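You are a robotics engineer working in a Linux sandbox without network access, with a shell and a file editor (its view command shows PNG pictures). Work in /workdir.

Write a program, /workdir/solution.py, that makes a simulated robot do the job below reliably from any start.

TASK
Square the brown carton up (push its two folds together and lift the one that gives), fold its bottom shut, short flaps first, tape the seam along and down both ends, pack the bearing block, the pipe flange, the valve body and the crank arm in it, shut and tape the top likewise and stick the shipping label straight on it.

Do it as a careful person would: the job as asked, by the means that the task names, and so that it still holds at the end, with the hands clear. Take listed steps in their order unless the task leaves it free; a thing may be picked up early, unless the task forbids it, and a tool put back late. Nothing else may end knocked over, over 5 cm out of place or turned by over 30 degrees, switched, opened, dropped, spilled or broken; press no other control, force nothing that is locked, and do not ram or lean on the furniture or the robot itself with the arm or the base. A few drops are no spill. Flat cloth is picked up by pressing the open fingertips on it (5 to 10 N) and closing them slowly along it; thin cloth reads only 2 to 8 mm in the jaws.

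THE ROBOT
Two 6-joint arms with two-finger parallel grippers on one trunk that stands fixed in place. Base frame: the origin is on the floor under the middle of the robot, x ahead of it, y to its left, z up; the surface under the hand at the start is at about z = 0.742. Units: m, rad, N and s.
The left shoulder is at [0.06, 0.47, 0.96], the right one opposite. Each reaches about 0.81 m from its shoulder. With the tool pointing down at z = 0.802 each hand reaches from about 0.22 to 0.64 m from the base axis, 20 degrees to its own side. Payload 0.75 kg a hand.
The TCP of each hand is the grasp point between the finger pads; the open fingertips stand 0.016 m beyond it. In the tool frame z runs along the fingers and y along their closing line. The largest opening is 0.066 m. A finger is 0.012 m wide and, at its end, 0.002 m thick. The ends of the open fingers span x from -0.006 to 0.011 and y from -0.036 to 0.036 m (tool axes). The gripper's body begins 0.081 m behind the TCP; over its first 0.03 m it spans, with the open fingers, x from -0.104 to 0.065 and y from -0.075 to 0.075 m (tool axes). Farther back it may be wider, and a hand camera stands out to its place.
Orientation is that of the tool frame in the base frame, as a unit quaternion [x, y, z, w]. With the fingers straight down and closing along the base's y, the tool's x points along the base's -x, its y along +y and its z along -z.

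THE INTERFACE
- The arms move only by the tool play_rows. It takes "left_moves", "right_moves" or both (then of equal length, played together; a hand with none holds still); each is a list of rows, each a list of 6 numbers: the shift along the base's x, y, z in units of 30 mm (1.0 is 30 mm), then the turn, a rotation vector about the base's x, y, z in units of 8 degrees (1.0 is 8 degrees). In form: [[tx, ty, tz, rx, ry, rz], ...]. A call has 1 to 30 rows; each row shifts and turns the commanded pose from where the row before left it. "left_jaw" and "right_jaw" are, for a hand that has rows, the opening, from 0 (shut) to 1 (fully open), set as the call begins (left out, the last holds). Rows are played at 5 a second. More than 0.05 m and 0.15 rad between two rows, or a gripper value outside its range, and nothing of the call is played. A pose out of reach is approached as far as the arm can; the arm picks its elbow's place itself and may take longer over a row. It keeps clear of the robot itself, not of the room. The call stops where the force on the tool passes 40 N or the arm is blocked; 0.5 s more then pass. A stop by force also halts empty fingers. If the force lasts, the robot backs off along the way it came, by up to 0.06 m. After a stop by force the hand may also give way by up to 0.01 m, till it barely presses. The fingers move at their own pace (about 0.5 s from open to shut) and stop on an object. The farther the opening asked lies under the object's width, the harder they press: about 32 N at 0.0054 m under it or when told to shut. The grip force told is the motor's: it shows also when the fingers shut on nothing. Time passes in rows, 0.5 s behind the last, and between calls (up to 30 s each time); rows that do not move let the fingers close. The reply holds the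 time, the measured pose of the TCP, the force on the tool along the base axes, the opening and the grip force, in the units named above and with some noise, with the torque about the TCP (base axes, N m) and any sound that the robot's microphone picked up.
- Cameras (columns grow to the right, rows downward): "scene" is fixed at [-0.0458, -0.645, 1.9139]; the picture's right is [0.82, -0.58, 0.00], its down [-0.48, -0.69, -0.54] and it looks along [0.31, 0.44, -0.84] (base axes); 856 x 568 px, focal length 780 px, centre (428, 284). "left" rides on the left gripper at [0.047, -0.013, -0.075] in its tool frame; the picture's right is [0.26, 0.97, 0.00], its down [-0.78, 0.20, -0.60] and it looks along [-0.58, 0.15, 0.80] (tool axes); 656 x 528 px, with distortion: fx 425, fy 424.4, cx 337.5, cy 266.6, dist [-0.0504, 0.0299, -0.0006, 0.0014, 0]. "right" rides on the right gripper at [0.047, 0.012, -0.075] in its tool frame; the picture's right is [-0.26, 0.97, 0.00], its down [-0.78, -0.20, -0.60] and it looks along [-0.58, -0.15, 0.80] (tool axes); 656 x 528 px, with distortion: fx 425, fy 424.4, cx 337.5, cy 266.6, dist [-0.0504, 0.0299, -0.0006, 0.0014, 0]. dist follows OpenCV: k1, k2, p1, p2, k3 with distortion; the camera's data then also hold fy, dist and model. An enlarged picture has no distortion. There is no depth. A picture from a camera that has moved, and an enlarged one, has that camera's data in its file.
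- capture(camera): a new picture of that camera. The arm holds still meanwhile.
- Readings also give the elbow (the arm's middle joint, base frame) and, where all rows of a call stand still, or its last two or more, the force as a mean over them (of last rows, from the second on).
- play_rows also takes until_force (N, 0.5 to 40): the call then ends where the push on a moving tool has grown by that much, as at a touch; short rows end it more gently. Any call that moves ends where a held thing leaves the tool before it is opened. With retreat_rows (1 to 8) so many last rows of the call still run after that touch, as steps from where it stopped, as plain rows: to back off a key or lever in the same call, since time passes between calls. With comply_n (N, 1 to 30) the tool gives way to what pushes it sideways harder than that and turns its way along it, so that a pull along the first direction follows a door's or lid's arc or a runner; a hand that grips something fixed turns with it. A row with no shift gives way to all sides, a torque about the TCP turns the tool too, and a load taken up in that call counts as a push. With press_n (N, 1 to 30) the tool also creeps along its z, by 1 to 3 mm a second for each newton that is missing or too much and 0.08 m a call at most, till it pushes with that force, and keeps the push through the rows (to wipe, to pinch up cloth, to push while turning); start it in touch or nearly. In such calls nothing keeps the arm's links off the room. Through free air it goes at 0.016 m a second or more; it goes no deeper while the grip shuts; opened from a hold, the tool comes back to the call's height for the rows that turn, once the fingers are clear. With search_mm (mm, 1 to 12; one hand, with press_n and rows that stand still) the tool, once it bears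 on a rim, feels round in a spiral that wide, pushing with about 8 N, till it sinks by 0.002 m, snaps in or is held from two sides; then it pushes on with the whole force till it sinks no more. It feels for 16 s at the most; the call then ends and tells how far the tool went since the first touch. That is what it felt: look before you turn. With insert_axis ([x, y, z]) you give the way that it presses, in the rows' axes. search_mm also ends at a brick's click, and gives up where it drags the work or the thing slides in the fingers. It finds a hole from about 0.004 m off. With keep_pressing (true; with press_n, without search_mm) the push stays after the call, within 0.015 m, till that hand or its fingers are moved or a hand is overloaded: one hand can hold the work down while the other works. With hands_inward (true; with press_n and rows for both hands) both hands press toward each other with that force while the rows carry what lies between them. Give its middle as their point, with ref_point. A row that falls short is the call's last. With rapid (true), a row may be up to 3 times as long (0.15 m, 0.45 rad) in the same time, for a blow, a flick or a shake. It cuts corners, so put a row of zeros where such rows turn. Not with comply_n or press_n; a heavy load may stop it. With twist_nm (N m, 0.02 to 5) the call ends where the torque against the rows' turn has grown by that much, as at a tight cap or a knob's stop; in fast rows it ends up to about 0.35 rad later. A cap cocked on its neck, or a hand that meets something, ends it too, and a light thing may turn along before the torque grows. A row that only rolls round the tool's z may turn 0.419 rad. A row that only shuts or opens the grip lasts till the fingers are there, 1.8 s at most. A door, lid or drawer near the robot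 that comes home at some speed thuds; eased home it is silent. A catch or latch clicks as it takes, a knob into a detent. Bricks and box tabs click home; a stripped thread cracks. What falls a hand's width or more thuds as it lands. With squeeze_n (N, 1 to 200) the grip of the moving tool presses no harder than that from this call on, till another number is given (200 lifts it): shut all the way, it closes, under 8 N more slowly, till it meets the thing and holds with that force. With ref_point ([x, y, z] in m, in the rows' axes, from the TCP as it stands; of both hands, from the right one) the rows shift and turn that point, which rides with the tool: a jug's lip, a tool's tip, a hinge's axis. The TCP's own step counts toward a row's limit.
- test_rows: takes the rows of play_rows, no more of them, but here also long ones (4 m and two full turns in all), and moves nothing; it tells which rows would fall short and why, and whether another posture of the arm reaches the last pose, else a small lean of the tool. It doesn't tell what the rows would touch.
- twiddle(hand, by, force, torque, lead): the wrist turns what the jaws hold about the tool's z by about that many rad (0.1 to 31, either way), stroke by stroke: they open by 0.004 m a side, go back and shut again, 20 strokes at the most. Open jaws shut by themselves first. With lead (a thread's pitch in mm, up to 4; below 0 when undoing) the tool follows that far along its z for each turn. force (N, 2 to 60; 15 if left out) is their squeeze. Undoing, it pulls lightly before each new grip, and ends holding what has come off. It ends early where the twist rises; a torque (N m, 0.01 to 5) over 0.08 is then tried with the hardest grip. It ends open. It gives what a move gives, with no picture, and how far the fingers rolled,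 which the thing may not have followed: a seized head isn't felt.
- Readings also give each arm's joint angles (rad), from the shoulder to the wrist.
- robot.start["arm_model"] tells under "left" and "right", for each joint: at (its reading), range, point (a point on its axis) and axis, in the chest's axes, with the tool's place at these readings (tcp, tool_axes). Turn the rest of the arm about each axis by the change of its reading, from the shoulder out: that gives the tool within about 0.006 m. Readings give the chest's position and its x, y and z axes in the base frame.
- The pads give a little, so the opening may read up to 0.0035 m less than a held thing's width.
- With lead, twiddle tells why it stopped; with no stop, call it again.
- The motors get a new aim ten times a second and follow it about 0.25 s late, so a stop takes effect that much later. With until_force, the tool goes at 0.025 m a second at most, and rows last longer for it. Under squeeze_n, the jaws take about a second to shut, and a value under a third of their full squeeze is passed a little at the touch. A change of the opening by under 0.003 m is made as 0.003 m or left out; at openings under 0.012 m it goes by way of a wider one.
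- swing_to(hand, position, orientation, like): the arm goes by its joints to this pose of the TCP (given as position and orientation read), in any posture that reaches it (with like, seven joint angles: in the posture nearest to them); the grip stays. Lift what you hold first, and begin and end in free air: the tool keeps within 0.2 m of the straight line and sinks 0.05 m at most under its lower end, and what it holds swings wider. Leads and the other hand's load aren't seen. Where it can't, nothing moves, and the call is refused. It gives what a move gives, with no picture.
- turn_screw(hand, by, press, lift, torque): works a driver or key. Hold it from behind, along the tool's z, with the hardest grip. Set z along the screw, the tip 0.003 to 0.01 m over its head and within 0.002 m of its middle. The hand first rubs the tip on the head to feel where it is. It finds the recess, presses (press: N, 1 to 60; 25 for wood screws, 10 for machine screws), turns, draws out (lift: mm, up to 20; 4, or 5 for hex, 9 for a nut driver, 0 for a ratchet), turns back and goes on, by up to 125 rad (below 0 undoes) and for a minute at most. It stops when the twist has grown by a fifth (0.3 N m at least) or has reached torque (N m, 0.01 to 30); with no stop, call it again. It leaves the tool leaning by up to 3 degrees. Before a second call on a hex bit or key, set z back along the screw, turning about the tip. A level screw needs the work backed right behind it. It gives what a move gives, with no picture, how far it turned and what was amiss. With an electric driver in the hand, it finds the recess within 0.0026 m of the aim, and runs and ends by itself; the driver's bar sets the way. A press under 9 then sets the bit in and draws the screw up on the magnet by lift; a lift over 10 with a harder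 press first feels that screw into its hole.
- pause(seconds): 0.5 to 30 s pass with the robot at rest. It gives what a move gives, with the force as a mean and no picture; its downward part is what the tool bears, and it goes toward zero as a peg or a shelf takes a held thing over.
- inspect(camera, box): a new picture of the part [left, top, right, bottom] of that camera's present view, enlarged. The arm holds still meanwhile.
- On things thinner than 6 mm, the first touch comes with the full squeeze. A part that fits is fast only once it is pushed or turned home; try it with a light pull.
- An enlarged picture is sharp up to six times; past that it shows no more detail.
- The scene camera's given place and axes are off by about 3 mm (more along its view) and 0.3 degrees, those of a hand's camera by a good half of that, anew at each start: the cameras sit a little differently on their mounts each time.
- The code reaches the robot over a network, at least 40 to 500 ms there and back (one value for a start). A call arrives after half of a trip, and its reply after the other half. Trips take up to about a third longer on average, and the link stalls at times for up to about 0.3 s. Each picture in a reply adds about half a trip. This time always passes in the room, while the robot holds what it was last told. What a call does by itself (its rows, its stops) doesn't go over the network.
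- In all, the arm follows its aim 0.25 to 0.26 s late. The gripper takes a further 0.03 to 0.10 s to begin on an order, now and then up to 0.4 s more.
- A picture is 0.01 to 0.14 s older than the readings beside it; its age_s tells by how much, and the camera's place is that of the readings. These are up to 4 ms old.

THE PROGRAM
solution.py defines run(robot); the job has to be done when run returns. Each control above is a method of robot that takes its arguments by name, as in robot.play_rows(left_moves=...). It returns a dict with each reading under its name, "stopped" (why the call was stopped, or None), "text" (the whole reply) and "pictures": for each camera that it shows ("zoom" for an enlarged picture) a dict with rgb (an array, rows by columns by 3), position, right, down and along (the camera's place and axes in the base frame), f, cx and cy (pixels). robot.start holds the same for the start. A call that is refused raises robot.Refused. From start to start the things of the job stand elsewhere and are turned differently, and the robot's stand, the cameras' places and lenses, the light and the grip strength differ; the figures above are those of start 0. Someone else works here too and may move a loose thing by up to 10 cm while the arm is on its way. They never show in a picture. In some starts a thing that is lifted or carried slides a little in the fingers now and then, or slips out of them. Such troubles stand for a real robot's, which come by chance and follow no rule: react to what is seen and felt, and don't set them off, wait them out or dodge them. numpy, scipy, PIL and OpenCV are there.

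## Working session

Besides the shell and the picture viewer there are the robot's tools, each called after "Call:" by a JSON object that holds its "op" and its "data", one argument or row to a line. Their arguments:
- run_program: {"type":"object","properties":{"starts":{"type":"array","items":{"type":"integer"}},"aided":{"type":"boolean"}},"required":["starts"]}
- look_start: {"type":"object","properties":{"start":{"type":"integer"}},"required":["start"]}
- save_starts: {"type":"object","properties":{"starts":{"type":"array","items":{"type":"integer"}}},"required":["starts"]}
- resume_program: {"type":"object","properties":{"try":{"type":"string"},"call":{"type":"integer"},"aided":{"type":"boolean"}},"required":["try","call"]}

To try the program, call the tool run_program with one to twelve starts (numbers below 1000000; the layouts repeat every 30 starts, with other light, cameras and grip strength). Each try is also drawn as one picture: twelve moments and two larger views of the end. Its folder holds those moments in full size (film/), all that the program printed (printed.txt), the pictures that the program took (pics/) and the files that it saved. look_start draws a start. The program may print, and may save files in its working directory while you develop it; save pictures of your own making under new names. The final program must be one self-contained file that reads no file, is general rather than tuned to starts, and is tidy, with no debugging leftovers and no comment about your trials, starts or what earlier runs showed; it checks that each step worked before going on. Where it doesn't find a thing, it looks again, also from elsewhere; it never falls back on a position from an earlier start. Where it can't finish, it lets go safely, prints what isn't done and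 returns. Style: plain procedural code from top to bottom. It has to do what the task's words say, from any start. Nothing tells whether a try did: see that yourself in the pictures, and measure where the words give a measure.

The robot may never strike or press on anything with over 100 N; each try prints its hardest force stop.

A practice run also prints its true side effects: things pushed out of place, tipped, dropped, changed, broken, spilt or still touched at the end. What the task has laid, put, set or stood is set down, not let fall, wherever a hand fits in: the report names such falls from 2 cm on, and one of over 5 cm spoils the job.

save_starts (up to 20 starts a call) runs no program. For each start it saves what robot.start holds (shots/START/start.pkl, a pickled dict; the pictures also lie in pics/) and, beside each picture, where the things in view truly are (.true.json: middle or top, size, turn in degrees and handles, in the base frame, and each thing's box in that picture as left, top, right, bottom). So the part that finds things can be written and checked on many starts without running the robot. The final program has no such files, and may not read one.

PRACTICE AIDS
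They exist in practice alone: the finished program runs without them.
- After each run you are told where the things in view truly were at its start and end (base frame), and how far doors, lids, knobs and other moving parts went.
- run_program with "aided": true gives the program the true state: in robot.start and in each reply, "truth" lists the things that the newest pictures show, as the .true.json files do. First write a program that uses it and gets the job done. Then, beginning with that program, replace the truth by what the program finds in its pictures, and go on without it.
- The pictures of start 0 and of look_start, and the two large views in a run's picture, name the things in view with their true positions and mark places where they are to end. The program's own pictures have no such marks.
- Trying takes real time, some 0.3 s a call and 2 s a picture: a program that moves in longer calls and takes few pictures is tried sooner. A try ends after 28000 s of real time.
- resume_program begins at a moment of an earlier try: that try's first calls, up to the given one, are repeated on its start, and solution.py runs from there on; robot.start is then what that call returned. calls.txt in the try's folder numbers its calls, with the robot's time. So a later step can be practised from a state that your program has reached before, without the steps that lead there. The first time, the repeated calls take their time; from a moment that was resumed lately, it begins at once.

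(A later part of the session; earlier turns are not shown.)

```bash
cd /workdir; cat src/vision.py src/survey.py
```

```text
from geom import *

# ---------------------------------------------------------------- pictures

# The calibration: shift and turn of the scene camera, then for each arm six joint offsets and its camera's shift and turn.
ERRORS_AT = {"left": 6, "right": 18}
ARM_SPREAD = np.concatenate([vec(0.8, 0.5, 0.6, 2.5, 2.0, 2.5) * DEG, np.full(3, 0.002), np.full(3, 0.2 * DEG)])
ERRORS_SPREAD = np.concatenate([np.full(3, 0.004), np.full(3, 0.3 * DEG), ARM_SPREAD, ARM_SPREAD])
BOX_CORNERS = np.array([[i, j, k] for i in (0, 1) for j in (0, 1) for k in (0, 1)], float)
BOX_EDGES = [(a, a + b) for a in range(8) for b in (1, 2, 4) if not a & b]


def block(low, high):
    return np.asarray(low, float) + BOX_CORNERS * (np.asarray(high, float) - low)


def make_view(S, camera, picture, reply):
    """A picture without distortion, with its camera's true pose and a mask of what the robot hides."""
    rgb = picture["rgb"]
    f, cx, cy = float(picture["f"]), float(picture["cx"]), float(picture["cy"])
    if "dist" in picture:
        K = np.array([[f, 0, cx], [0, picture["fy"], cy], [0, 0, 1]])
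        rgb = cv2.undistort(rgb, K, np.asarray(picture["dist"], float), None,
                            np.array([[f, 0, cx], [0, f, cy], [0, 0, 1]]))
    u, _, vt = np.linalg.svd(np.column_stack([picture["right"], picture["down"], picture["along"]]))
    soft = cv2.GaussianBlur(rgb.astype(np.float32), (0, 0), 0.7)
    log = np.log(soft + 6)
    view = {"camera": camera, "rgb": rgb, "soft": soft, "f": f, "c": vec(cx, cy), "read": pose(picture["position"], u @ vt),
            "red": log[..., 0] - log[..., 1], "blue": log[..., 2] - log[..., 1], "light": log[..., 1],
            "jitter": np.repeat([0.0005, 0.0008] if camera == "scene" else [0.001, 0.004], 3)}
    if camera != "scene":
        view["joints"] = read_joints(reply, camera)
    view["T"] = camera_pose(view, S["errors"])[0]
    hidden = np.zeros(rgb.shape[:2], np.uint8)
    for hand in HANDS:
        k = ERRORS_AT[hand]
        solids = robot_solids(hand, read_joints(reply, hand) + S["errors"][k:k + 6], reply[hand + "_grip_width"])
        for solid in solids[:2] if hand == camera else solids:
            paint(hidden, view, solid)
    view["hidden"] = cv2.dilate(hidden, np.ones((9, 9), np.uint8))
    return view


def read_joints(reply, hand):
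    return np.delete(np.array(reply[hand + "_joint angles"], float), 2)


def project(view, points, T=None):
    T = view["T"] if T is None else T
    q = (np.asarray(points, float) - T[:3, 3]) @ T[:3, :3]
    return q[..., :2] / np.maximum(q[..., 2:], 0.005) * view["f"] + view["c"]


def back_project(view, pixels, z):
    rays = np.concatenate([(np.asarray(pixels, float) - view["c"]) / view["f"], np.ones(np.shape(pixels)[:-1] + (1,))], -1)
    rays = rays @ view["T"][:3, :3].T
    return view["T"][:3, 3] + rays * ((z - view["T"][2, 3]) / rays[..., 2:])


def paint(mask, view, points, T=None, value=1):
    """Fill the outline of a convex solid, cut off just in front of the camera."""
    T = view["T"] if T is None else T
    depth = (points - T[:3, 3]) @ T[:3, 2] - 0.012
    if depth.max() <= 0:
        return
    if depth.min() < 0:
        a, b, da, db = points[depth > 0], points[depth <= 0], depth[depth > 0], depth[depth <= 0]
        share = (da[:, None] / (da[:, None] - db[None]))[..., None]
        points = np.vstack([a, (a[:, None] + share * (b[None] - a[:, None])).reshape(-1, 3)])
    uv = np.clip(project(view, points, T), -30000, 30000)
    cv2.fillConvexPoly(mask, cv2.convexHull(np.round(uv * 8).astype(np.int32)), value, cv2.LINE_8, 3)


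def sample(image, uv):
    uv = np.asarray(uv, np.float32)
    flat = uv.reshape(-1, 1, 2)
    parts = [cv2.remap(image, flat[i:i + 30000], None, cv2.INTER_LINEAR, borderMode=cv2.BORDER_REPLICATE)
             for i in range(0, len(flat), 30000)]
    return np.concatenate(parts).reshape(uv.shape[:-1] + image.shape[2:])


def ramp(x, low, high):
    return np.clip((x - low) / (high - low), 0, 1).astype(np.float32)


def colour(view, name):
    if name not in view:
        r, b = view["red"], view["blue"]
        if name == "card":
            view[name] = ramp(r - b, 0.18, 0.42) * ramp(r, 0.0, 0.1)
        elif name == "not bench":
            view[name] = ramp(r, -0.32, -0.12)
        elif name == "pale":
            view[name] = np.log(view["soft"].min(2) + 6)
    return view[name]


def finger_solids(width):
    solids = []
    for s in (1, -1):
        tip = block((-0.002, -0.001, 0.017), (0.011, 0.004, 0.017))[::2]
        root = block((-0.020, -0.001, -0.060), (0.028, 0.028, -0.060))[::2]
        solids.append((np.vstack([tip, root]) + vec(0, width / 2, 0)) * vec(1, s, 1))
    return solids


def outline_samples(view, T, solids, spacing):
    """Points on the outline of a set of blocks: corner numbers, the share between them and the outward normal."""
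    h, w = view["hidden"].shape
    mask = np.zeros((h, w), np.uint8)
    for solid in solids:
        paint(mask, view, solid, T)
    corners = solids.reshape(-1, 3)
    ahead = (corners - T[:3, 3]) @ T[:3, 2] > 0.02
    uv = project(view, corners, T)
    found = []
    for k in range(len(solids)):
        own = uv[8 * k:8 * k + 8]
        for a, b in BOX_EDGES:
            d = own[b] - own[a]
            length = np.hypot(*d)
            if length < spacing or not (ahead[8 * k + a] and ahead[8 * k + b]):
                continue
            n = vec(d[1], -d[0]) / length
            off = ((own - own[a]) @ n)[ahead[8 * k:8 * k + 8]]
            if off.max() > 1e-3:
                if off.min() < -1e-3:
                    continue
                n = -n
            count = min(int(length / spacing), 200)
            share = (np.arange(count) + 0.5) / count
            found.append(np.column_stack([np.full(count, 8 * k + a), np.full(count, 8 * k + b), share, np.tile(n, (count, 1))]))
    if not found:
        return np.zeros((0, 5))
    s = np.vstack(found)
    p = project(view, edge_points(corners, s), T)
    keep = (p[:, 0] > 4) & (p[:, 0] < w - 5) & (p[:, 1] > 4) & (p[:, 1] < h - 5)
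    s, p = s[keep], p[keep]
    keep = np.ones(len(s), bool)
    for step in (1.8, 3.5):
        q = np.round(p + step * s[:, 3:]).astype(int)
        keep &= mask[q[:, 1], q[:, 0]] == 0
    q = np.round(p).astype(int)
    return s[keep & (view["hidden"][q[:, 1], q[:, 0]] == 0)]


def line_samples(view, T, lines, spacing):
    """The same for lines that run anticlockwise round a face that is turned to the camera."""
    h, w = view["hidden"].shape
    d = np.diff(project(view, lines, T), axis=1)[:, 0]
    length = np.hypot(*d.T) + 1e-9
    counts = np.clip(np.round(length / spacing), 1, 100).astype(int)
    k = np.repeat(np.arange(len(lines)), counts)
    share = np.concatenate([(np.arange(count) + 0.5) / count for count in counts])
    s = np.column_stack([2 * k, 2 * k + 1, share, -d[k, 1] / length[k], d[k, 0] / length[k]])
    p = project(view, edge_points(lines.reshape(-1, 3), s), T)
    keep = (p[:, 0] > 4) & (p[:, 0] < w - 5) & (p[:, 1] > 4) & (p[:, 1] < h - 5)
    q = np.round(p[keep]).astype(int)
    return s[keep][view["hidden"][q[:, 1], q[:, 0]] == 0]


def edge_points(corners, s):
    a, b = corners[s[:, 0].astype(int)], corners[s[:, 1].astype(int)]
    return a + s[:, 2:3] * (b - a)


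def find_edges(view, name, p, n, span):
    """Along each normal, the offset of the nearest clear step from the colour to anything else, and its strength."""
    steps = np.arange(-int(span) - 3, int(span) + 3.01, 1.0)
    line = p[:, None] + steps[None, :, None] * n[:, None]
    score = sample(colour(view, name), line)
    hidden = sample(view["hidden"].astype(np.float32), line)
    fall = (score[:, :-6] + score[:, 1:-5] + score[:, 2:-4] - score[:, 4:-2] - score[:, 5:-1] - score[:, 6:]) / 3
    fall *= (hidden[:, :-6] + hidden[:, 6:]) < 0.01
    best = np.argmax(fall * (1 - 0.35 * np.abs(steps[3:-3]) / span), 1)
    strength = fall[np.arange(len(p)), best]
    offset = steps[3:-3][best]
    fine = np.arange(-3, 3.01, 0.5)
    rgb = sample(view["soft"], p[:, None] + (offset[:, None] + fine)[..., None] * n[:, None])
    slope = np.linalg.norm(rgb[:, 2:] - rgb[:, :-2], axis=2) ** 3 + 1e-6
    return offset + (slope @ fine[1:-1]) / slope.sum(1), strength


def camera_pose(view, errors):
    """Where the camera truly is, and how each calibration number shifts and turns it."""
    J = np.zeros((6, len(errors)))
    if view["camera"] == "scene":
        J[:, :6] = np.eye(6)
        T = view["read"]
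        return pose(T[:3, 3] + errors[:3], rot(errors[3:6]) @ T[:3, :3]), J
    hand, k = view["camera"], ERRORS_AT[view["camera"]]
    tool, points, dirs = arm_chain(hand, view["joints"] + errors[k:k + 6])
    mount = inv(arm_chain(hand, view["joints"])[0]) @ view["read"]
    T = tool @ pose(mount[:3, 3] + errors[k + 6:k + 9], rot(errors[k + 9:k + 12]) @ mount[:3, :3])
    J[:3, k:k + 6] = np.cross(dirs, T[:3, 3] - points).T
    J[3:, k:k + 6] = dirs.T
    J[:3, k + 6:k + 9] = J[3:, k + 9:k + 12] = tool[:3, :3]
    return T, J


def fit_outlines(S, model, start, sigma, views, spans=(24, 14, 8, 5, 4), spacing=6, learn=False):
    """Fit the numbers of a model to the outlines seen in the views; model(x) is a list of (colour, blocks or lines).

    Returns the numbers, their spread and, for each view, the count of outline points and of those that agree
    with the picture. With learn, the calibration is fitted along with the model and kept."""
    start, sigma = np.asarray(start, float), np.asarray(sigma, float)
    n, m = len(start), len(S["errors"]) if learn else 0
    centre = np.concatenate([start, S["errors"][:m], np.zeros(6 * len(views))])
    prior = np.diag(np.concatenate([sigma, np.ones(m)] + [v["jitter"] for v in views]) ** -2.0)
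    prior[n:n + m, n:n + m] = np.linalg.inv(S["errors cov"])[:m, :m]
    z, H, counts = centre.copy(), prior, np.zeros((len(views), 2), int)
    for span in spans:
        groups = model(z[:n])
        nudged = [model(z[:n] + 1e-3 * sigma * e) for e in np.eye(n)]
        rows, misses, trusts, owners = [], [], [], []
        for i, view in enumerate(views):
            T, chain = camera_pose(view, z[n:n + m] if learn else S["errors"])
            own = slice(n + m + 6 * i, n + m + 6 * i + 6)
            T = view["T"] = pose(T[:3, 3] + z[own][:3], rot(z[own][3:]) @ T[:3, :3])
            for g, (name, solids) in enumerate(groups):
                s = (line_samples if solids.shape[1] == 2 else outline_samples)(view, T, solids, spacing)
                if not len(s):
                    continue
                X = edge_points(solids.reshape(-1, 3), s)
                p, normal = project(view, X), s[:, 3:]
                offset, strength = find_edges(view, name, p, normal, span * max(1.0, view["f"] / 1100))
                depth = (X - T[:3, 3]) @ T[:3, 2]
                slope = np.column_stack([normal * view["f"], -np.sum(normal * (p - view["c"]), 1)]) / depth[:, None] @ T[:3, :3].T
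                J = np.zeros((len(s), len(z)))
                for k in range(n):
                    J[:, k] = np.sum(slope * (edge_points(nudged[k][g][1].reshape(-1, 3), s) - X), 1) / (1e-3 * sigma[k])
                J[:, own] = -np.hstack([slope, np.cross(X - T[:3, 3], slope)])
                J[:, n:n + m] = J[:, own] @ chain[:, :m]
                coarse = max(1.0, view["f"] / 1100)
                rows.append(J / coarse)
                misses.append(-offset / coarse)
                trusts.append(ramp(strength, 0.2, 0.5))
                owners.append(np.full(len(s), i))
        if not rows:
            break
        J, r, trust, owner = np.vstack(rows), np.concatenate(misses), np.concatenate(trusts), np.concatenate(owners)
        step = np.zeros(len(z))
        for scale in np.maximum(span / vec(1.5, 2.5, 3.5, 4.5), 0.8):
            weight = trust / (1 + ((r + J @ step) / scale) ** 2) ** 2 / (4 * scale ** 2)
            H = J.T @ (weight[:, None] * J) + prior
            step = -np.linalg.solve(H, J.T @ (weight * r) + prior @ (z - centre))
        z = z + step
        good = (np.abs(r + J @ step) < 2.0) & (trust > 0.3)
        counts = np.array([[np.sum(owner == i), np.sum(good[owner == i])] for i in range(len(views))])
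    cov = np.linalg.inv(H)
    if learn:
        S["errors"], S["errors cov"] = z[n:n + m], cov[n:n + m, n:n + m]
    return z[:n], np.sqrt(np.diag(cov)[:n]), counts


def ground_map(view, image, z, xs, ys):
    """An image of the view laid on the level z, and where that level is seen."""
    X, Y = np.meshgrid(xs, ys, indexing="ij")
    points = np.stack([X, Y, np.full_like(X, z)], -1)
    uv = project(view, points).astype(np.float32)
    seen = cv2.remap(1 - view["hidden"], uv, None, cv2.INTER_NEAREST) > 0
    seen &= (points - view["T"][:3, 3]) @ view["T"][:3, 2] > 0.03
    return cv2.remap(image, uv, None, cv2.INTER_LINEAR), seen


def robot_solids(hand, q, width):
    """Rough blocks round an arm, for telling which parts of a picture it hides."""
    tool, points, dirs = arm_chain(hand, q)
    solids = [at(tool, s) for s in finger_solids(width)]
    solids.append(at(tool, block((-0.045, -0.078, -0.125), (0.045, 0.078, -0.058))))
    solids.append(at(tool, block((-0.125, -0.030, -0.150), (0.070, 0.035, -0.060))))
    solids.append(at(tool, block((-0.050, -0.045, -0.230), (0.045, 0.045, -0.110))))
    for a, b in ((points[1], points[2]), (points[2], points[3])):
        solids.append(at(pose(a, axes(b - a, dirs[1])), block((-0.06, -0.05, -0.04), (0.045, 0.05, np.linalg.norm(b - a) + 0.02))))
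    solids.append(shoulder(hand) + block((-0.10, -0.10, -0.13), (0.10, 0.10, 0.03)))
    return solids


# ---------------------------------------------------------------- the carton

LENGTH, WIDTH, BOARD, FLAP = 0.220, 0.150, 0.0035, 0.0764
HALF_LONG, HALF_SHORT = 0.0506, 0.0468
WALLS = ("front", "right", "back", "left")


def wall_frames(fold):
    """Frames on the walls' inner faces: x along the wall, y towards the top flaps, z into the carton.

    The carton's own frame lies in the middle of the front wall's inner face."""
    frames, T = {}, pose((-LENGTH / 2, 0, 0))
    for k, wall in enumerate(WALLS):
        size = WIDTH if k % 2 else LENGTH
        frames[wall] = T @ pose((size / 2, 0, 0))
        T = T @ pose((size, 0, 0), ry(-(np.pi - fold if k % 2 else fold)))
    return frames


def flap_frame(frames, wall, end, angle):
    """Frame on a flap's crease, with end * y running out to its tip; end is -1 for the bottom, 1 for the top."""
    half = HALF_SHORT if wall in ("left", "right") else HALF_LONG
    return frames[wall] @ pose((0, end * half, -BOARD / 2), rot(EX * end * angle))


def carton_solids(T, fold, flaps):
    frames, solids = wall_frames(fold), []
    for k, wall in enumerate(WALLS):
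        size, half = (WIDTH / 2, HALF_SHORT) if k % 2 else (LENGTH / 2, HALF_LONG)
        solids.append(at(T @ frames[wall], block((-size, -half, -BOARD), (size, half, 0))))
        for end in (-1, 1):
            solids.append(at(T @ flap_frame(frames, wall, end, flaps.get((wall, end), 0.0)),
                             block((-size + 0.0025, 0, -BOARD / 2), (size - 0.0025, end * FLAP, BOARD / 2))))
    return np.array(solids)
from motion import *

# ---------------------------------------------------------------- the flat carton and the calibration

FLAT_FOLD = 2 * DEG
MAT_SIZE = vec(0.304, 0.423)
GRID_X, GRID_Y = np.arange(0.10, 0.80, 0.004), np.arange(-0.55, 0.45, 0.004)


def lying(x, y, yaw):
    """The carton on its front wall; at yaw 0 its top flaps point away from the robot."""
    return pose((x, y, MAT_Z + BOARD), rz(yaw - np.pi / 2))


def best_rectangle(score, size, yaws):
    """Middle, yaw and mean score of the rectangle that covers the most of a ground map."""
    best, cell = (-np.inf,), GRID_X[1] - GRID_X[0]
    reach_ = int(np.hypot(*size) / 2 / cell) + 1
    X, Y = np.mgrid[-reach_:reach_ + 1, -reach_:reach_ + 1] * cell
    for yaw in yaws:
        inside = (np.abs(X * np.cos(yaw) + Y * np.sin(yaw)) < size[0] / 2) & (np.abs(Y * np.cos(yaw) - X * np.sin(yaw)) < size[1] / 2)
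        total = cv2.filter2D(score, -1, inside.astype(np.float32) / inside.sum(), borderType=cv2.BORDER_CONSTANT)
        i, j = np.unravel_index(np.argmax(total), total.shape)
        if total[i, j] > best[0]:
            best = (total[i, j], vec(GRID_X[i], GRID_Y[j]), yaw)
    return best[1], best[2], best[0]


def mean_map(views, name, z):
    total, count = np.zeros((len(GRID_X), len(GRID_Y)), np.float32), 0
    for view in views:
        image, seen = ground_map(view, colour(view, name), z, GRID_X, GRID_Y)
        total, count = total + (2 * image - 1) * seen, count + seen
    return (total / np.maximum(count, 1)).astype(np.float32)


def flat_model(x):
    return [("card", carton_solids(lying(*x[:3]), FLAT_FOLD, {}))]


def guess_flat(views):
    middle, yaw, score = best_rectangle(mean_map(views, "card", 0.75), (0.25, 0.37), np.arange(-60, 61, 3) * DEG)
    return vec(*(middle + WIDTH / 2 * vec(-np.sin(yaw), np.cos(yaw))), yaw), score


def viewing_pose(hand, target, distance, R):
    """The pose with these axes at which the free part of the hand's picture is centred on the target."""
    s = SIDE[hand]
    return pose(target - R @ (unit(vec(-0.42, 0.08 * s, 0.88)) * distance + vec(0.047, -0.012 * s, -0.075)), R)


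def survey_poses(hand, target):
    s, poses = SIDE[hand], []
    for tilt, towards, yaw, distance in ((15, 50, -75, 0.40), (35, 20, -100, 0.36), (10, 70, -25, 0.40), (40, 85, -40, 0.33),
                                         (25, 60, 25, 0.38), (20, 45, 70, 0.36)):
        T = viewing_pose(hand, target, distance, leaning(tilt * DEG, -s * towards * DEG, np.pi / 2 + s * yaw * DEG))
        T[0, 3], T[2, 3] = np.clip(T[0, 3], 0.22, 0.5), max(T[2, 3], 0.92)
        while reach(hand, T) > 0.57:
            T = shifted(T, 0.01 * unit((shoulder(hand) - T[:3, 3]) * vec(1, 1, 0)))
        poses.append(T)
    return poses


def survey(S):
    """Find the flat carton and calibrate the cameras and the joints on it. Returns where its front wall lies."""
    travel(S, parked("left"), parked("right"), floor=0.9, jaws={hand: JAW for hand in HANDS})
    for _ in range(3):
        S["errors"], S["errors cov"] = np.zeros(len(ERRORS_SPREAD)), np.diag(ERRORS_SPREAD ** 2)
        travel(S, **{hand: survey_poses(hand, vec(0.43, -0.04, MAT_Z))[0] for hand in HANDS}, floor=0.9)
        rest(S)
        S["scene"] = look(S, "scene")
        x, score = guess_flat([S["scene"]] + [look(S, hand) for hand in HANDS])
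        note("guess", x, score)
        middle = at(lying(*x), (WIDTH / 2, 0, 0))
        travel(S, parked("left"), parked("right"), floor=0.9)
        rest(S)
        views = [look_closely(S, middle + block((-0.2, -0.27, 0), (0.2, 0.27, 0)))]
        for hand in HANDS:
            for T in survey_poses(hand, middle):
                travel(S, **{hand: T}, floor=0.88)
                rest(S)
                views.append(look(S, hand))
            travel(S, **{hand: parked(hand)}, floor=0.88)
        x, worst = calibrate(S, views, x)
        if worst > 0.45:
            break
    else:
        raise Trouble("the flat carton can't be made out")
    S["mat"] = best_rectangle(mean_map(views, "not bench", MAT_Z), MAT_SIZE, [0.0])[0]
    for hand in HANDS:
        resume_from_here(S, hand)
    return x


def calibrate(S, views, x):
    """Returns the carton's place and the share of its outline that agrees in the view that agrees least."""
    spread = S["errors cov"]
    x = fit_outlines(S, flat_model, x, (0.02, 0.02, 0.08), views, (50, 40, 30, 20, 12, 8, 5), 8, learn=True)[0]
    S["errors cov"] = spread
    x, _, counts = fit_outlines(S, flat_model, x, (0.02, 0.02, 0.08), views, (8, 5, 4, 4), learn=True)
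    shares = (counts[:, 1] + 15) / (counts[:, 0] + 15)
    note("calibrated", x, np.round(shares, 2), S["errors"][6:12] / DEG, S["errors"][18:24] / DEG)
    return x, shares[1:].min()
```

```bash
cd /workdir; cat src/carton.py src/main.py
```

```text
from survey import *

# ---------------------------------------------------------------- finding the carton in any stance

FLAP_KEYS = [(wall, end) for end in (-1, 1) for wall in WALLS]
UPPER_FLAPS = FLAP_KEYS[:4]
SHUT = np.pi / 2


def carton_state(stance, x, y, yaw, fold=np.pi / 2, flaps=None):
    return {"stance": stance, "place": vec(x, y, yaw), "fold": fold, "flaps": dict(flaps or {})}


def middle_frame(box):
    """Frame in the middle between the walls, with the axes of the carton's own."""
    x, y, yaw = box["place"]
    tip_, z = {"lying": (0.0, BOARD + WIDTH / 2 * np.sin(box["fold"])), "bottom up": (-np.pi / 2, HALF_LONG + FLAP),
               "upright": (-np.pi / 2, HALF_LONG + BOARD / 2)}[box["stance"]]
    return pose((x, y, MAT_Z + z), rz(yaw - np.pi / 2) @ rot(EX * tip_))


def front_frame(box):
    return middle_frame(box) @ pose(-WIDTH / 2 * vec(np.cos(box["fold"]), 0, np.sin(box["fold"])))


def box_solids(box):
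    return carton_solids(front_frame(box), box["fold"], box["flaps"])


def surface_points(solids, count=5):
    """Points spread through a set of blocks."""
    share = np.random.default_rng(0).uniform(0.04, 0.96, (len(solids), count * count, 3))
    return (solids[:, :1] + np.einsum("kni,kij->knj", share, solids[:, [4, 2, 1]] - solids[:, :1])).reshape(-1, 3)


def best_place(views, name, points, centre, shifts, turns):
    """The shift and turn about the centre that put the most of the points on the colour in all views, and that share."""
    best = (-1.0, None, None)
    for turn in turns:
        moved = ((points - centre) @ rz(turn).T + centre)[None] + shifts[:, None]
        total = 0.0
        for view in views:
            known = np.where(view["hidden"] > 0, np.float32(0.6), colour(view, name))
            total = total + sample(cv2.copyMakeBorder(known, 1, 1, 1, 1, cv2.BORDER_CONSTANT, value=0.5), project(view, moved) + 1).mean(1)
        total = total / len(views) - 0.05 * np.linalg.norm(shifts, axis=1) - 0.01 * abs(turn)
        best = max(best, (total.max(), shifts[np.argmax(total)], turn), key=lambda b: b[0])
    return best[1], best[2], best[0]


def shift_grid(span, step):
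    line = np.arange(-round(span / step), round(span / step) + 1) * step
    return np.array([(x, y, 0.0) for x in line for y in line])


def searched(box, views):
    """The carton moved to where the views show its colour."""
    shift, turn, _ = best_place(views, "card", surface_points(box_solids(box), 3), middle_frame(box)[:3, 3], shift_grid(0.13, 0.013), np.arange(-40, 41, 8) * DEG)
    return box | {"place": box["place"] + (*shift[:2], turn)}


def fit_carton(S, box, views, loose=(), fold_spread=0.1):
    """Fit the carton's place, the angle of its walls and of the loose flaps. Returns it and the share of its outline that agrees."""
    def state(x):
        return carton_state(box["stance"], *x[:4], box["flaps"] | dict(zip(loose, x[4:])))

    start = np.concatenate([box["place"], [box["fold"]], [box["flaps"].get(key, 0.0) for key in loose]])
    sigma = np.concatenate([vec(0.03, 0.03, 0.15, fold_spread), np.full(len(loose), 0.3)])
    x, _, counts = fit_outlines(S, lambda x: [("card", box_solids(state(x)))], start, sigma, views, (30, 20, 12, 8, 5, 4), 8)
    return state(x), counts[:, 1].sum() / max(counts[:, 0].sum(), 60)


def lookout(hand, target, swing=0.0, distance=0.40):
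    """A pose on the hand's own side from which its camera sees the target."""
    bearing = np.arctan2(*(target - shoulder(hand))[1::-1]) + swing
    return viewing_pose(hand, target, distance, leaning(15 * DEG, bearing, bearing + np.pi / 2))


def find_carton(S, *guesses, hands=HANDS, loose=(), fold_spread=0.1):
    """Look at the carton with these hands and the scene camera, from other places too if the first pictures don't settle it."""
    best = (guesses[0], 0.0)
    for swing in (0.0, 25 * DEG, -20 * DEG):
        target = middle_frame(best[0] if best[1] > 0.4 else guesses[0])[:3, 3]
        attempt(S, travel, **{hand: lookout(hand, target, SIDE[hand] * swing) for hand in hands}, floor=1.03, jaws={hand: JAW for hand in hands})
        rest(S)
        views = [look(S, hand) for hand in hands] + [look_closely(S, target + block((-0.17, -0.2, -0.1), (0.17, 0.2, 0.14)))]
        for moved in (lambda guess: guess, lambda guess: searched(guess, views), lambda guess: guess | {"place": best[0]["place"]}):
            if best[1] < 0.82:
                best = max([best] + [fit_carton(S, moved(guess), views, loose, fold_spread) for guess in guesses], key=lambda fit: fit[1])
        note("carton is", best[0]["stance"], best[0]["place"][:2], np.round(vec(best[0]["place"][2], best[0]["fold"], *(best[0]["flaps"][key] for key in loose)) / DEG, 1), round(best[1], 2))
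        show_fit(views, [("card", box_solids(best[0]))])
        if best[1] > 0.65:
            break
    if best[1] < 0.45:
        raise Trouble("the carton can't be made out")
    S["box"], S["views"] = best[0], views
    return best[0]


# ---------------------------------------------------------------- standing the carton on end


def roof_grip(box, along, rolled):
    """The fingers reach over the upper long flap and pinch the wall behind its crease."""
    return front_frame(box) @ wall_frames(box["fold"])["back"] @ pose((along, -HALF_LONG - 0.001, -BOARD / 2), axes(EY, -EZ if rolled else EZ))


def standing_poses(box, goal, along, rolled):
    """The hand's way from the lying carton's roof to where the carton stands with that end up."""
    first, last = roof_grip(box, along, rolled), roof_grip(goal | {"fold": box["fold"]}, along, rolled)
    pitch, yaw = -np.pi / 2 * middle_frame(box)[:3, 0], goal["place"][2] - box["place"][2]
    poses = [shifted(first, -0.115 * first[:3, 2] + 0.10 * EZ), shifted(first, -0.115 * first[:3, 2]), first, shifted(first, 0.05 * EZ)]
    for s in np.linspace(0, 1, 9)[1:]:
        drop = (2 * HALF_LONG + FLAP) * np.sin(s * np.pi / 2) + (WIDTH + BOARD) * np.cos(s * np.pi / 2)
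        p = first[:3, 3] + s * (last[:3, 3] - first[:3, 3])
        poses.append(pose((p[0], p[1], MAT_Z + drop + 0.05), rz(s * s * yaw) @ rot(s * pitch) @ first[:3, :3]))
    return poses + [last, shifted(last, 0.11 * EZ)]


def plan_standing(box, goal):
    """The hand that takes the carton best, its way, and how well it reaches along that."""
    ways = [(hand, standing_poses(box, goal | {"place": goal["place"] - (0, 0, back)}, along, rolled))
            for hand in HANDS for back in (0, np.pi) for along in (0, -0.05, 0.05) for rolled in (False, True)]
    hand, poses = max(ways, key=lambda way: min(0.7, ease(*way)[0]))
    return hand, poses, ease(hand, poses)[0]


def stand_on_end(S, box, goal):
    """Take the lying carton by its roof and stand it up with its near end on top."""
    hand, poses, score = plan_standing(box, goal)
    note("stand", hand, score)
    travel(S, **{hand: poses, other_hand(hand): parked(other_hand(hand))}, floor=0.96, jaws={hand: 0.05})
    go(S, hand, poses[1])
    settle(S, hand)
    go(S, hand, poses[2], step=0.015)
    settle(S, hand, within=0.003)
    peek(S, "in")
    set_jaw(S, hand, 0.0, 5)
    note("width", width(S, hand))
    S["taken"][hand] = (poses[2], BOARD)
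    go(S, hand, poses[3], step=0.012)
    go(S, hand, poses[4:-2], step=0.02, turn=0.1)
    go(S, hand, shifted(poses[-2], 0.012 * EZ), step=0.012)
    settle(S, hand)
    feel(S, hand, -EZ, 0.024, behind=0.002)
    peek(S, "down")
    release(S, hand, 0.035)
    go(S, hand, shifted(S["aim"][hand], 0.115 * EZ), step=0.02)


# ---------------------------------------------------------------- turning the carton over between two hands

SIDE_GRIP = vec(0, 0.014, 0)


def bearing_of(v):
    return np.arctan2(v[1], v[0])


def flipping_frames(box, goal, sense):
    """Frames on the line between the hands, as the carton goes up, over and down, with the share of the turn."""
    start, end = middle_frame(box) @ pose(SIDE_GRIP), middle_frame(goal) @ pose(-SIDE_GRIP)
    corners = block((-LENGTH / 2, -HALF_LONG - BOARD, 0), (LENGTH / 2 + BOARD, HALF_LONG + FLAP, 0)) - SIDE_GRIP
    frames = []
    for s in np.linspace(0, 1, 15):
        R = rz(s * (goal["place"][2] - box["place"][2])) @ start[:3, :3] @ rz(sense * s * np.pi)
        p = start[:3, 3] + s * (end[:3, 3] - start[:3, 3])
        frames.append((pose((p[0], p[1], MAT_Z + 0.022 - (corners @ R[2]).min()), R), s))
    return [(start, 0.0)] + frames + [(pose(end[:3, 3], frames[-1][0][:3, :3]), 1.0)]


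def inward_of(hand, T):
    return -SIDE[hand] * T[:3, 2]


def side_poses(hand, frames, tilt, aside, closing, turning):
    """A hand's fingertips on its long wall all the way: two of them that turn with the carton, or both as one pivot."""
    poses = []
    for T, s in frames:
        inward = inward_of(hand, T)
        if turning:
            across = T[:3, :3] @ vec(np.cos(closing), np.sin(closing), 0)
            down = T[:3, :3] @ vec(-np.sin(closing), np.cos(closing), 0) * np.sign(np.cos(closing))
            roll = tilt * np.cos(s * np.pi) + aside
            R = axes(np.cos(roll) * inward + np.sin(roll) * down, across)
        else:
            R = leaning(np.pi / 2 - tilt, bearing_of(inward) + aside, bearing_of(inward) + aside + closing)
        poses.append(tip_pose(T[:3, 3] - inward * (WIDTH / 2 + BOARD + 0.005 * abs(R[:, 0] @ inward)), R))
    return poses


def obstacles(S, *but):
    """Blocks round the things that lie on the bench."""
    return np.concatenate([solids for name, solids in S["solids"].items() if name not in but])


def room_over_bench(S, T, opening=0.0):
    """How far the hand keeps from the bench and from the things on it."""
    solids = at(T, hand_solids(opening))
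    lowest = solids[2:, :, 2].min()
    return lowest - MAT_Z if lowest > 0.85 else min(lowest - MAT_Z, clearance(solids, obstacles(S)))


def plan_side(S, hand, frames, turning):
    def room(poses):
        worst = 1.0
        for k in (0, -1, -3, -5, 3):
            body, T, inward = at(poses[k], hand_solids(0.0)[2:].reshape(-1, 3)), frames[k][0], inward_of(hand, frames[k][0])
            off = (T[:3, 3] - body) @ inward - WIDTH / 2 - BOARD
            worst = min(worst, off.min() / 0.02, room_over_bench(S, shifted(poses[k], -0.01 * inward), JAW * turning) / 0.025)
        return worst

    def square_on(poses):
        return (0.29 - max(abs(T[:3, 0] @ inward_of(hand, F) + 0.03) for T, (F, _) in zip(poses, frames))) / 0.04

    turns = [(t, a, c) for c in (0, 180, 15, 195, -15, 165) for t, a in ((13, -2), (13, 2), (15, -2), (15, 2), (10, 0))] if turning else [
        (t, a, c) for a in (0, 20, -20, 35, -35) for t in (35, 45, 25) for c in (0, 180, 30, 210, -30, 150, 60, 240, -60, 120, 90, -90)]
    return best_of((side_poses(hand, frames, *vec(*turn) * DEG, turning) for turn in turns), square_on, lambda poses: ease(hand, poses[::2])[0] / 0.7, room)


def plan_turn_over(S, box, goal):
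    plans = []
    for sense in (1, -1):
        frames = flipping_frames(box, goal, sense)
        for turner in HANDS:
            sides = {hand: plan_side(S, hand, frames, hand == turner) for hand in HANDS}
            plans.append((min(side[1] for side in sides.values()), turner, frames, {hand: side[0] for hand, side in sides.items()}))
            note("turn over", sense, turner, [side[1] for side in sides.values()])
    return max(plans, key=lambda plan: plan[0])


def carry_between(S, frames, poses, turner=None, force=6.0):
    """Squeeze the carton between the hands and take it through the frames, as long as it stays between them."""
    def apart(k, out, up=0.0):
        return [shifted(poses[hand][k], up * EZ - out * inward_of(hand, frames[k][0])) for hand in HANDS]

    def squeeze(k, newton):
        S["push"] = {hand: newton * inward_of(hand, frames[k][0]) for hand in HANDS}

    def held():
        note("span", np.linalg.norm(tip(S, "left") - tip(S, "right")) - WIDTH - 2 * BOARD, lag(S, "left")[:3] * 1000, lag(S, "right")[:3] * 1000)
        return abs(np.linalg.norm(tip(S, "left") - tip(S, "right")) - WIDTH - 2 * BOARD) < 0.016

    travel(S, *apart(0, 0.045, 0.12), floor=0.96, jaws={hand: JAW * (hand == turner) for hand in HANDS})
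    move(S, *apart(0, 0.03, 0.01))
    move(S, *apart(0, 0.012), step=0.01)
    settle(S, *HANDS)
    move(S, *apart(0, 0.0), step=0.004)
    squeeze(0, force)
    follow(S, *([T] * 4 for T in apart(0, 0.0)))
    peek(S, "held")
    for k in range(1, len(frames)):
        if not held():
            break
        squeeze(k, force)
        move(S, *apart(k, 0.0, -0.004 * (turner is not None and k == len(frames) - 1)), step=0.008, turn=0.08)
    squeeze(k, 0.0)
    move(S, *(shifted(S["aim"][hand], -0.015 * inward_of(hand, frames[k][0]) + 0.008 * EZ) for hand in HANDS), step=0.005)
    peek(S, "down")
    move(S, *(shifted(S["aim"][hand], 0.13 * EZ - 0.04 * inward_of(hand, frames[k][0])) for hand in HANDS))


def turn_over(S, box, goal):
    _, turner, frames, poses = plan_turn_over(S, box, goal)
    carry_between(S, frames, poses, turner)


def shift_carton(S, box, goal):
    """Slide the standing carton to a better place between the two hands."""
    level = pose((0, -0.03 * (box["stance"] == "upright"), 0))
    first, last = middle_frame(box) @ level, middle_frame(goal) @ level
    frames = [(blend(first, last, s), s) for s in np.linspace(0, 1, 6)]
    sides = {hand: plan_side(S, hand, frames, False) for hand in HANDS}
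    note("shift", [side[1] for side in sides.values()])
    carry_between(S, frames, {hand: side[0] for hand, side in sides.items()})
from square import *

# ---------------------------------------------------------------- the job


def working_place(S, stance, y, yaw):
    """The standing carton as near to the robot as the bench's edge allows."""
    flaps = {key: SHUT for key in FLAP_KEYS[4:] if stance == "upright"}
    return carton_state(stance, max(0.36, S["mat"][0] - 0.072), y, yaw * DEG, flaps=flaps)


def bring_to(S, y, yaw, within):
    """Slide the carton to its working place, unless it stands near enough."""
    for _ in range(3):
        box = S["box"]
        goal = box | {"place": working_place(S, box["stance"], y, yaw)["place"]}
        if np.all(np.abs(box["place"] - goal["place"]) < within):
            return
        attempt(S, shift_carton, box, goal)
        find_carton(S, goal, box)


def long_angles(box):
    return [flap_angle(box, wall) for wall in LONG_FLAP.values()]


def with_long_flaps(box, *pairs):
    return [with_flaps(with_flaps(box, left, "back"), right, "front") for left, right in pairs]


def look_round(S):
    S["box"] = lying_box(survey(S), FLAT_FOLD)
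    missing = scan(S, SHAPES)
    if missing:
        raise Trouble("the %s can't be found" % missing[0])
    find_carton(S, S["box"], fold_spread=0.01)


def stand_bottom_up(S):
    for _ in range(3):
        box, goal = S["box"], working_place(S, "bottom up", -0.06, 62)
        attempt(S, stand_on_end, box, goal)
        if find_carton(S, goal | {"fold": box["fold"]}, box, loose=UPPER_FLAPS)["stance"] == "bottom up":
            return
    raise Trouble("the carton doesn't stand on end")


def shut_short_flaps(S):
    for _ in range(4):
        box = S["box"]
        attempt(S, fold_short_flaps, box)
        box = find_carton(S, *(with_flaps(box, degrees, *HANDS) for degrees in (86, 94, 55)), box, loose=UPPER_FLAPS)
        if min(flap_angle(box, hand) for hand in HANDS) > 68:
            return
    raise Trouble("the short flaps don't stay in")


def shut_long_flaps(S):
    """Ends with the left hand holding both flaps down."""
    for _ in range(5):
        box = S["box"]
        if min(long_angles(box)) < -15:
            attempt(S, swing_long_flaps, box, 45)
        elif attempt(S, hold_long_flaps if min(long_angles(box)) > 75 else fold_long_flaps, box):
            held = find_carton(S, *with_long_flaps(box, (90, 90), (90, 35), (35, 90), (15, 15)), hands=["right"], loose=UPPER_FLAPS[::2])
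            peek(S, "long")
            if min(long_angles(held)) > 80:
                return
            withdraw(S, "left")
        find_carton(S, *with_long_flaps(box | {"place": S["box"]["place"]}, (5, 5), (35, 35), (60, 60), (5, 35), (35, 5)), box, loose=UPPER_FLAPS[::2])
    raise Trouble("the long flaps don't shut")


def shut_and_tape(S):
    for _ in range(3):
        shut_long_flaps(S)
        box = S["box"]
        if attempt(S, take_gun):
            attempt(S, lay_tape, box)
        if S["grip"] is not None:
            attempt(S, lay_gun_down)
        box = find_carton(S, *with_long_flaps(box, (90, 90), (60, 60), (35, 35)), loose=UPPER_FLAPS[::2])
        peek(S, "taped")
        if min(long_angles(box)) > 75:
            box = S["box"] = with_flaps(box, 90, *WALLS)
            if 0 not in tape_shown(box, S["views"] + [end_view(S, box, end) for end in (-1, 1)]):
                return
    raise Trouble("the seam isn't taped from end to end")


def turn_upright(S):
    for _ in range(3):
        bring_to(S, -0.06, 66, (0.03, 0.025, 7 * DEG))
        box, goal = S["box"], working_place(S, "upright", -0.06, 66)
        attempt(S, turn_over, box, goal)
        unturned = box | {"place": find_carton(S, goal, loose=UPPER_FLAPS)["place"]}
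        if np.nansum(tape_shown(unturned, S["views"])[3:-3]) < 6:
            return
        S["box"] = unturned
    raise Trouble("the carton isn't turned over")


def open_for_packing(S):
    """The long flaps are bent outward, to make room for the hands."""
    bring_to(S, -0.02, 63, (0.012, 0.012, 5 * DEG))
    for _ in range(3):
        box = S["box"]
        attempt(S, swing_long_flaps, box, -80)
        if max(long_angles(find_carton(S, *with_long_flaps(box, (-40, -40), (-10, -10)), loose=UPPER_FLAPS))) < -20:
            return
    raise Trouble("the long flaps don't stay open")


def pack_parts(S):
    for name in PARTS:
        pack(S, name)


STEPS = [("finding the things", look_round), ("squaring the carton", square_up), ("standing it on end", stand_bottom_up),
         ("folding the bottom's short flaps", shut_short_flaps), ("shutting and taping the bottom", shut_and_tape),
         ("turning the carton over", turn_upright), ("opening its top", open_for_packing), ("packing the parts", pack_parts),
         ("folding the top's short flaps", shut_short_flaps), ("shutting and taping the top", shut_and_tape), ("sticking the label on", stick_label)]


def clear_hands(S):
    back_off(S)
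    if S["grip"] is not None:
        lay_gun_down(S)
    travel(S, parked("left"), parked("right"), floor=0.98, jaws={hand: JAW for hand in HANDS})


def run(robot):
    S = begin(robot)
    for k, (_, step) in enumerate(STEPS):
        try:
            step(S)
        except (Trouble, robot.Refused) as trouble:
            print("Giving up, since %s. Not done: %s." % (trouble, ", ".join(what for what, _ in STEPS[k:])))
            break
    else:
        print("The carton is packed, taped and labelled.")
    try:
        attempt(S, clear_hands)
    except (Trouble, robot.Refused) as trouble:
        print("The hands aren't parked, since %s." % trouble)
```

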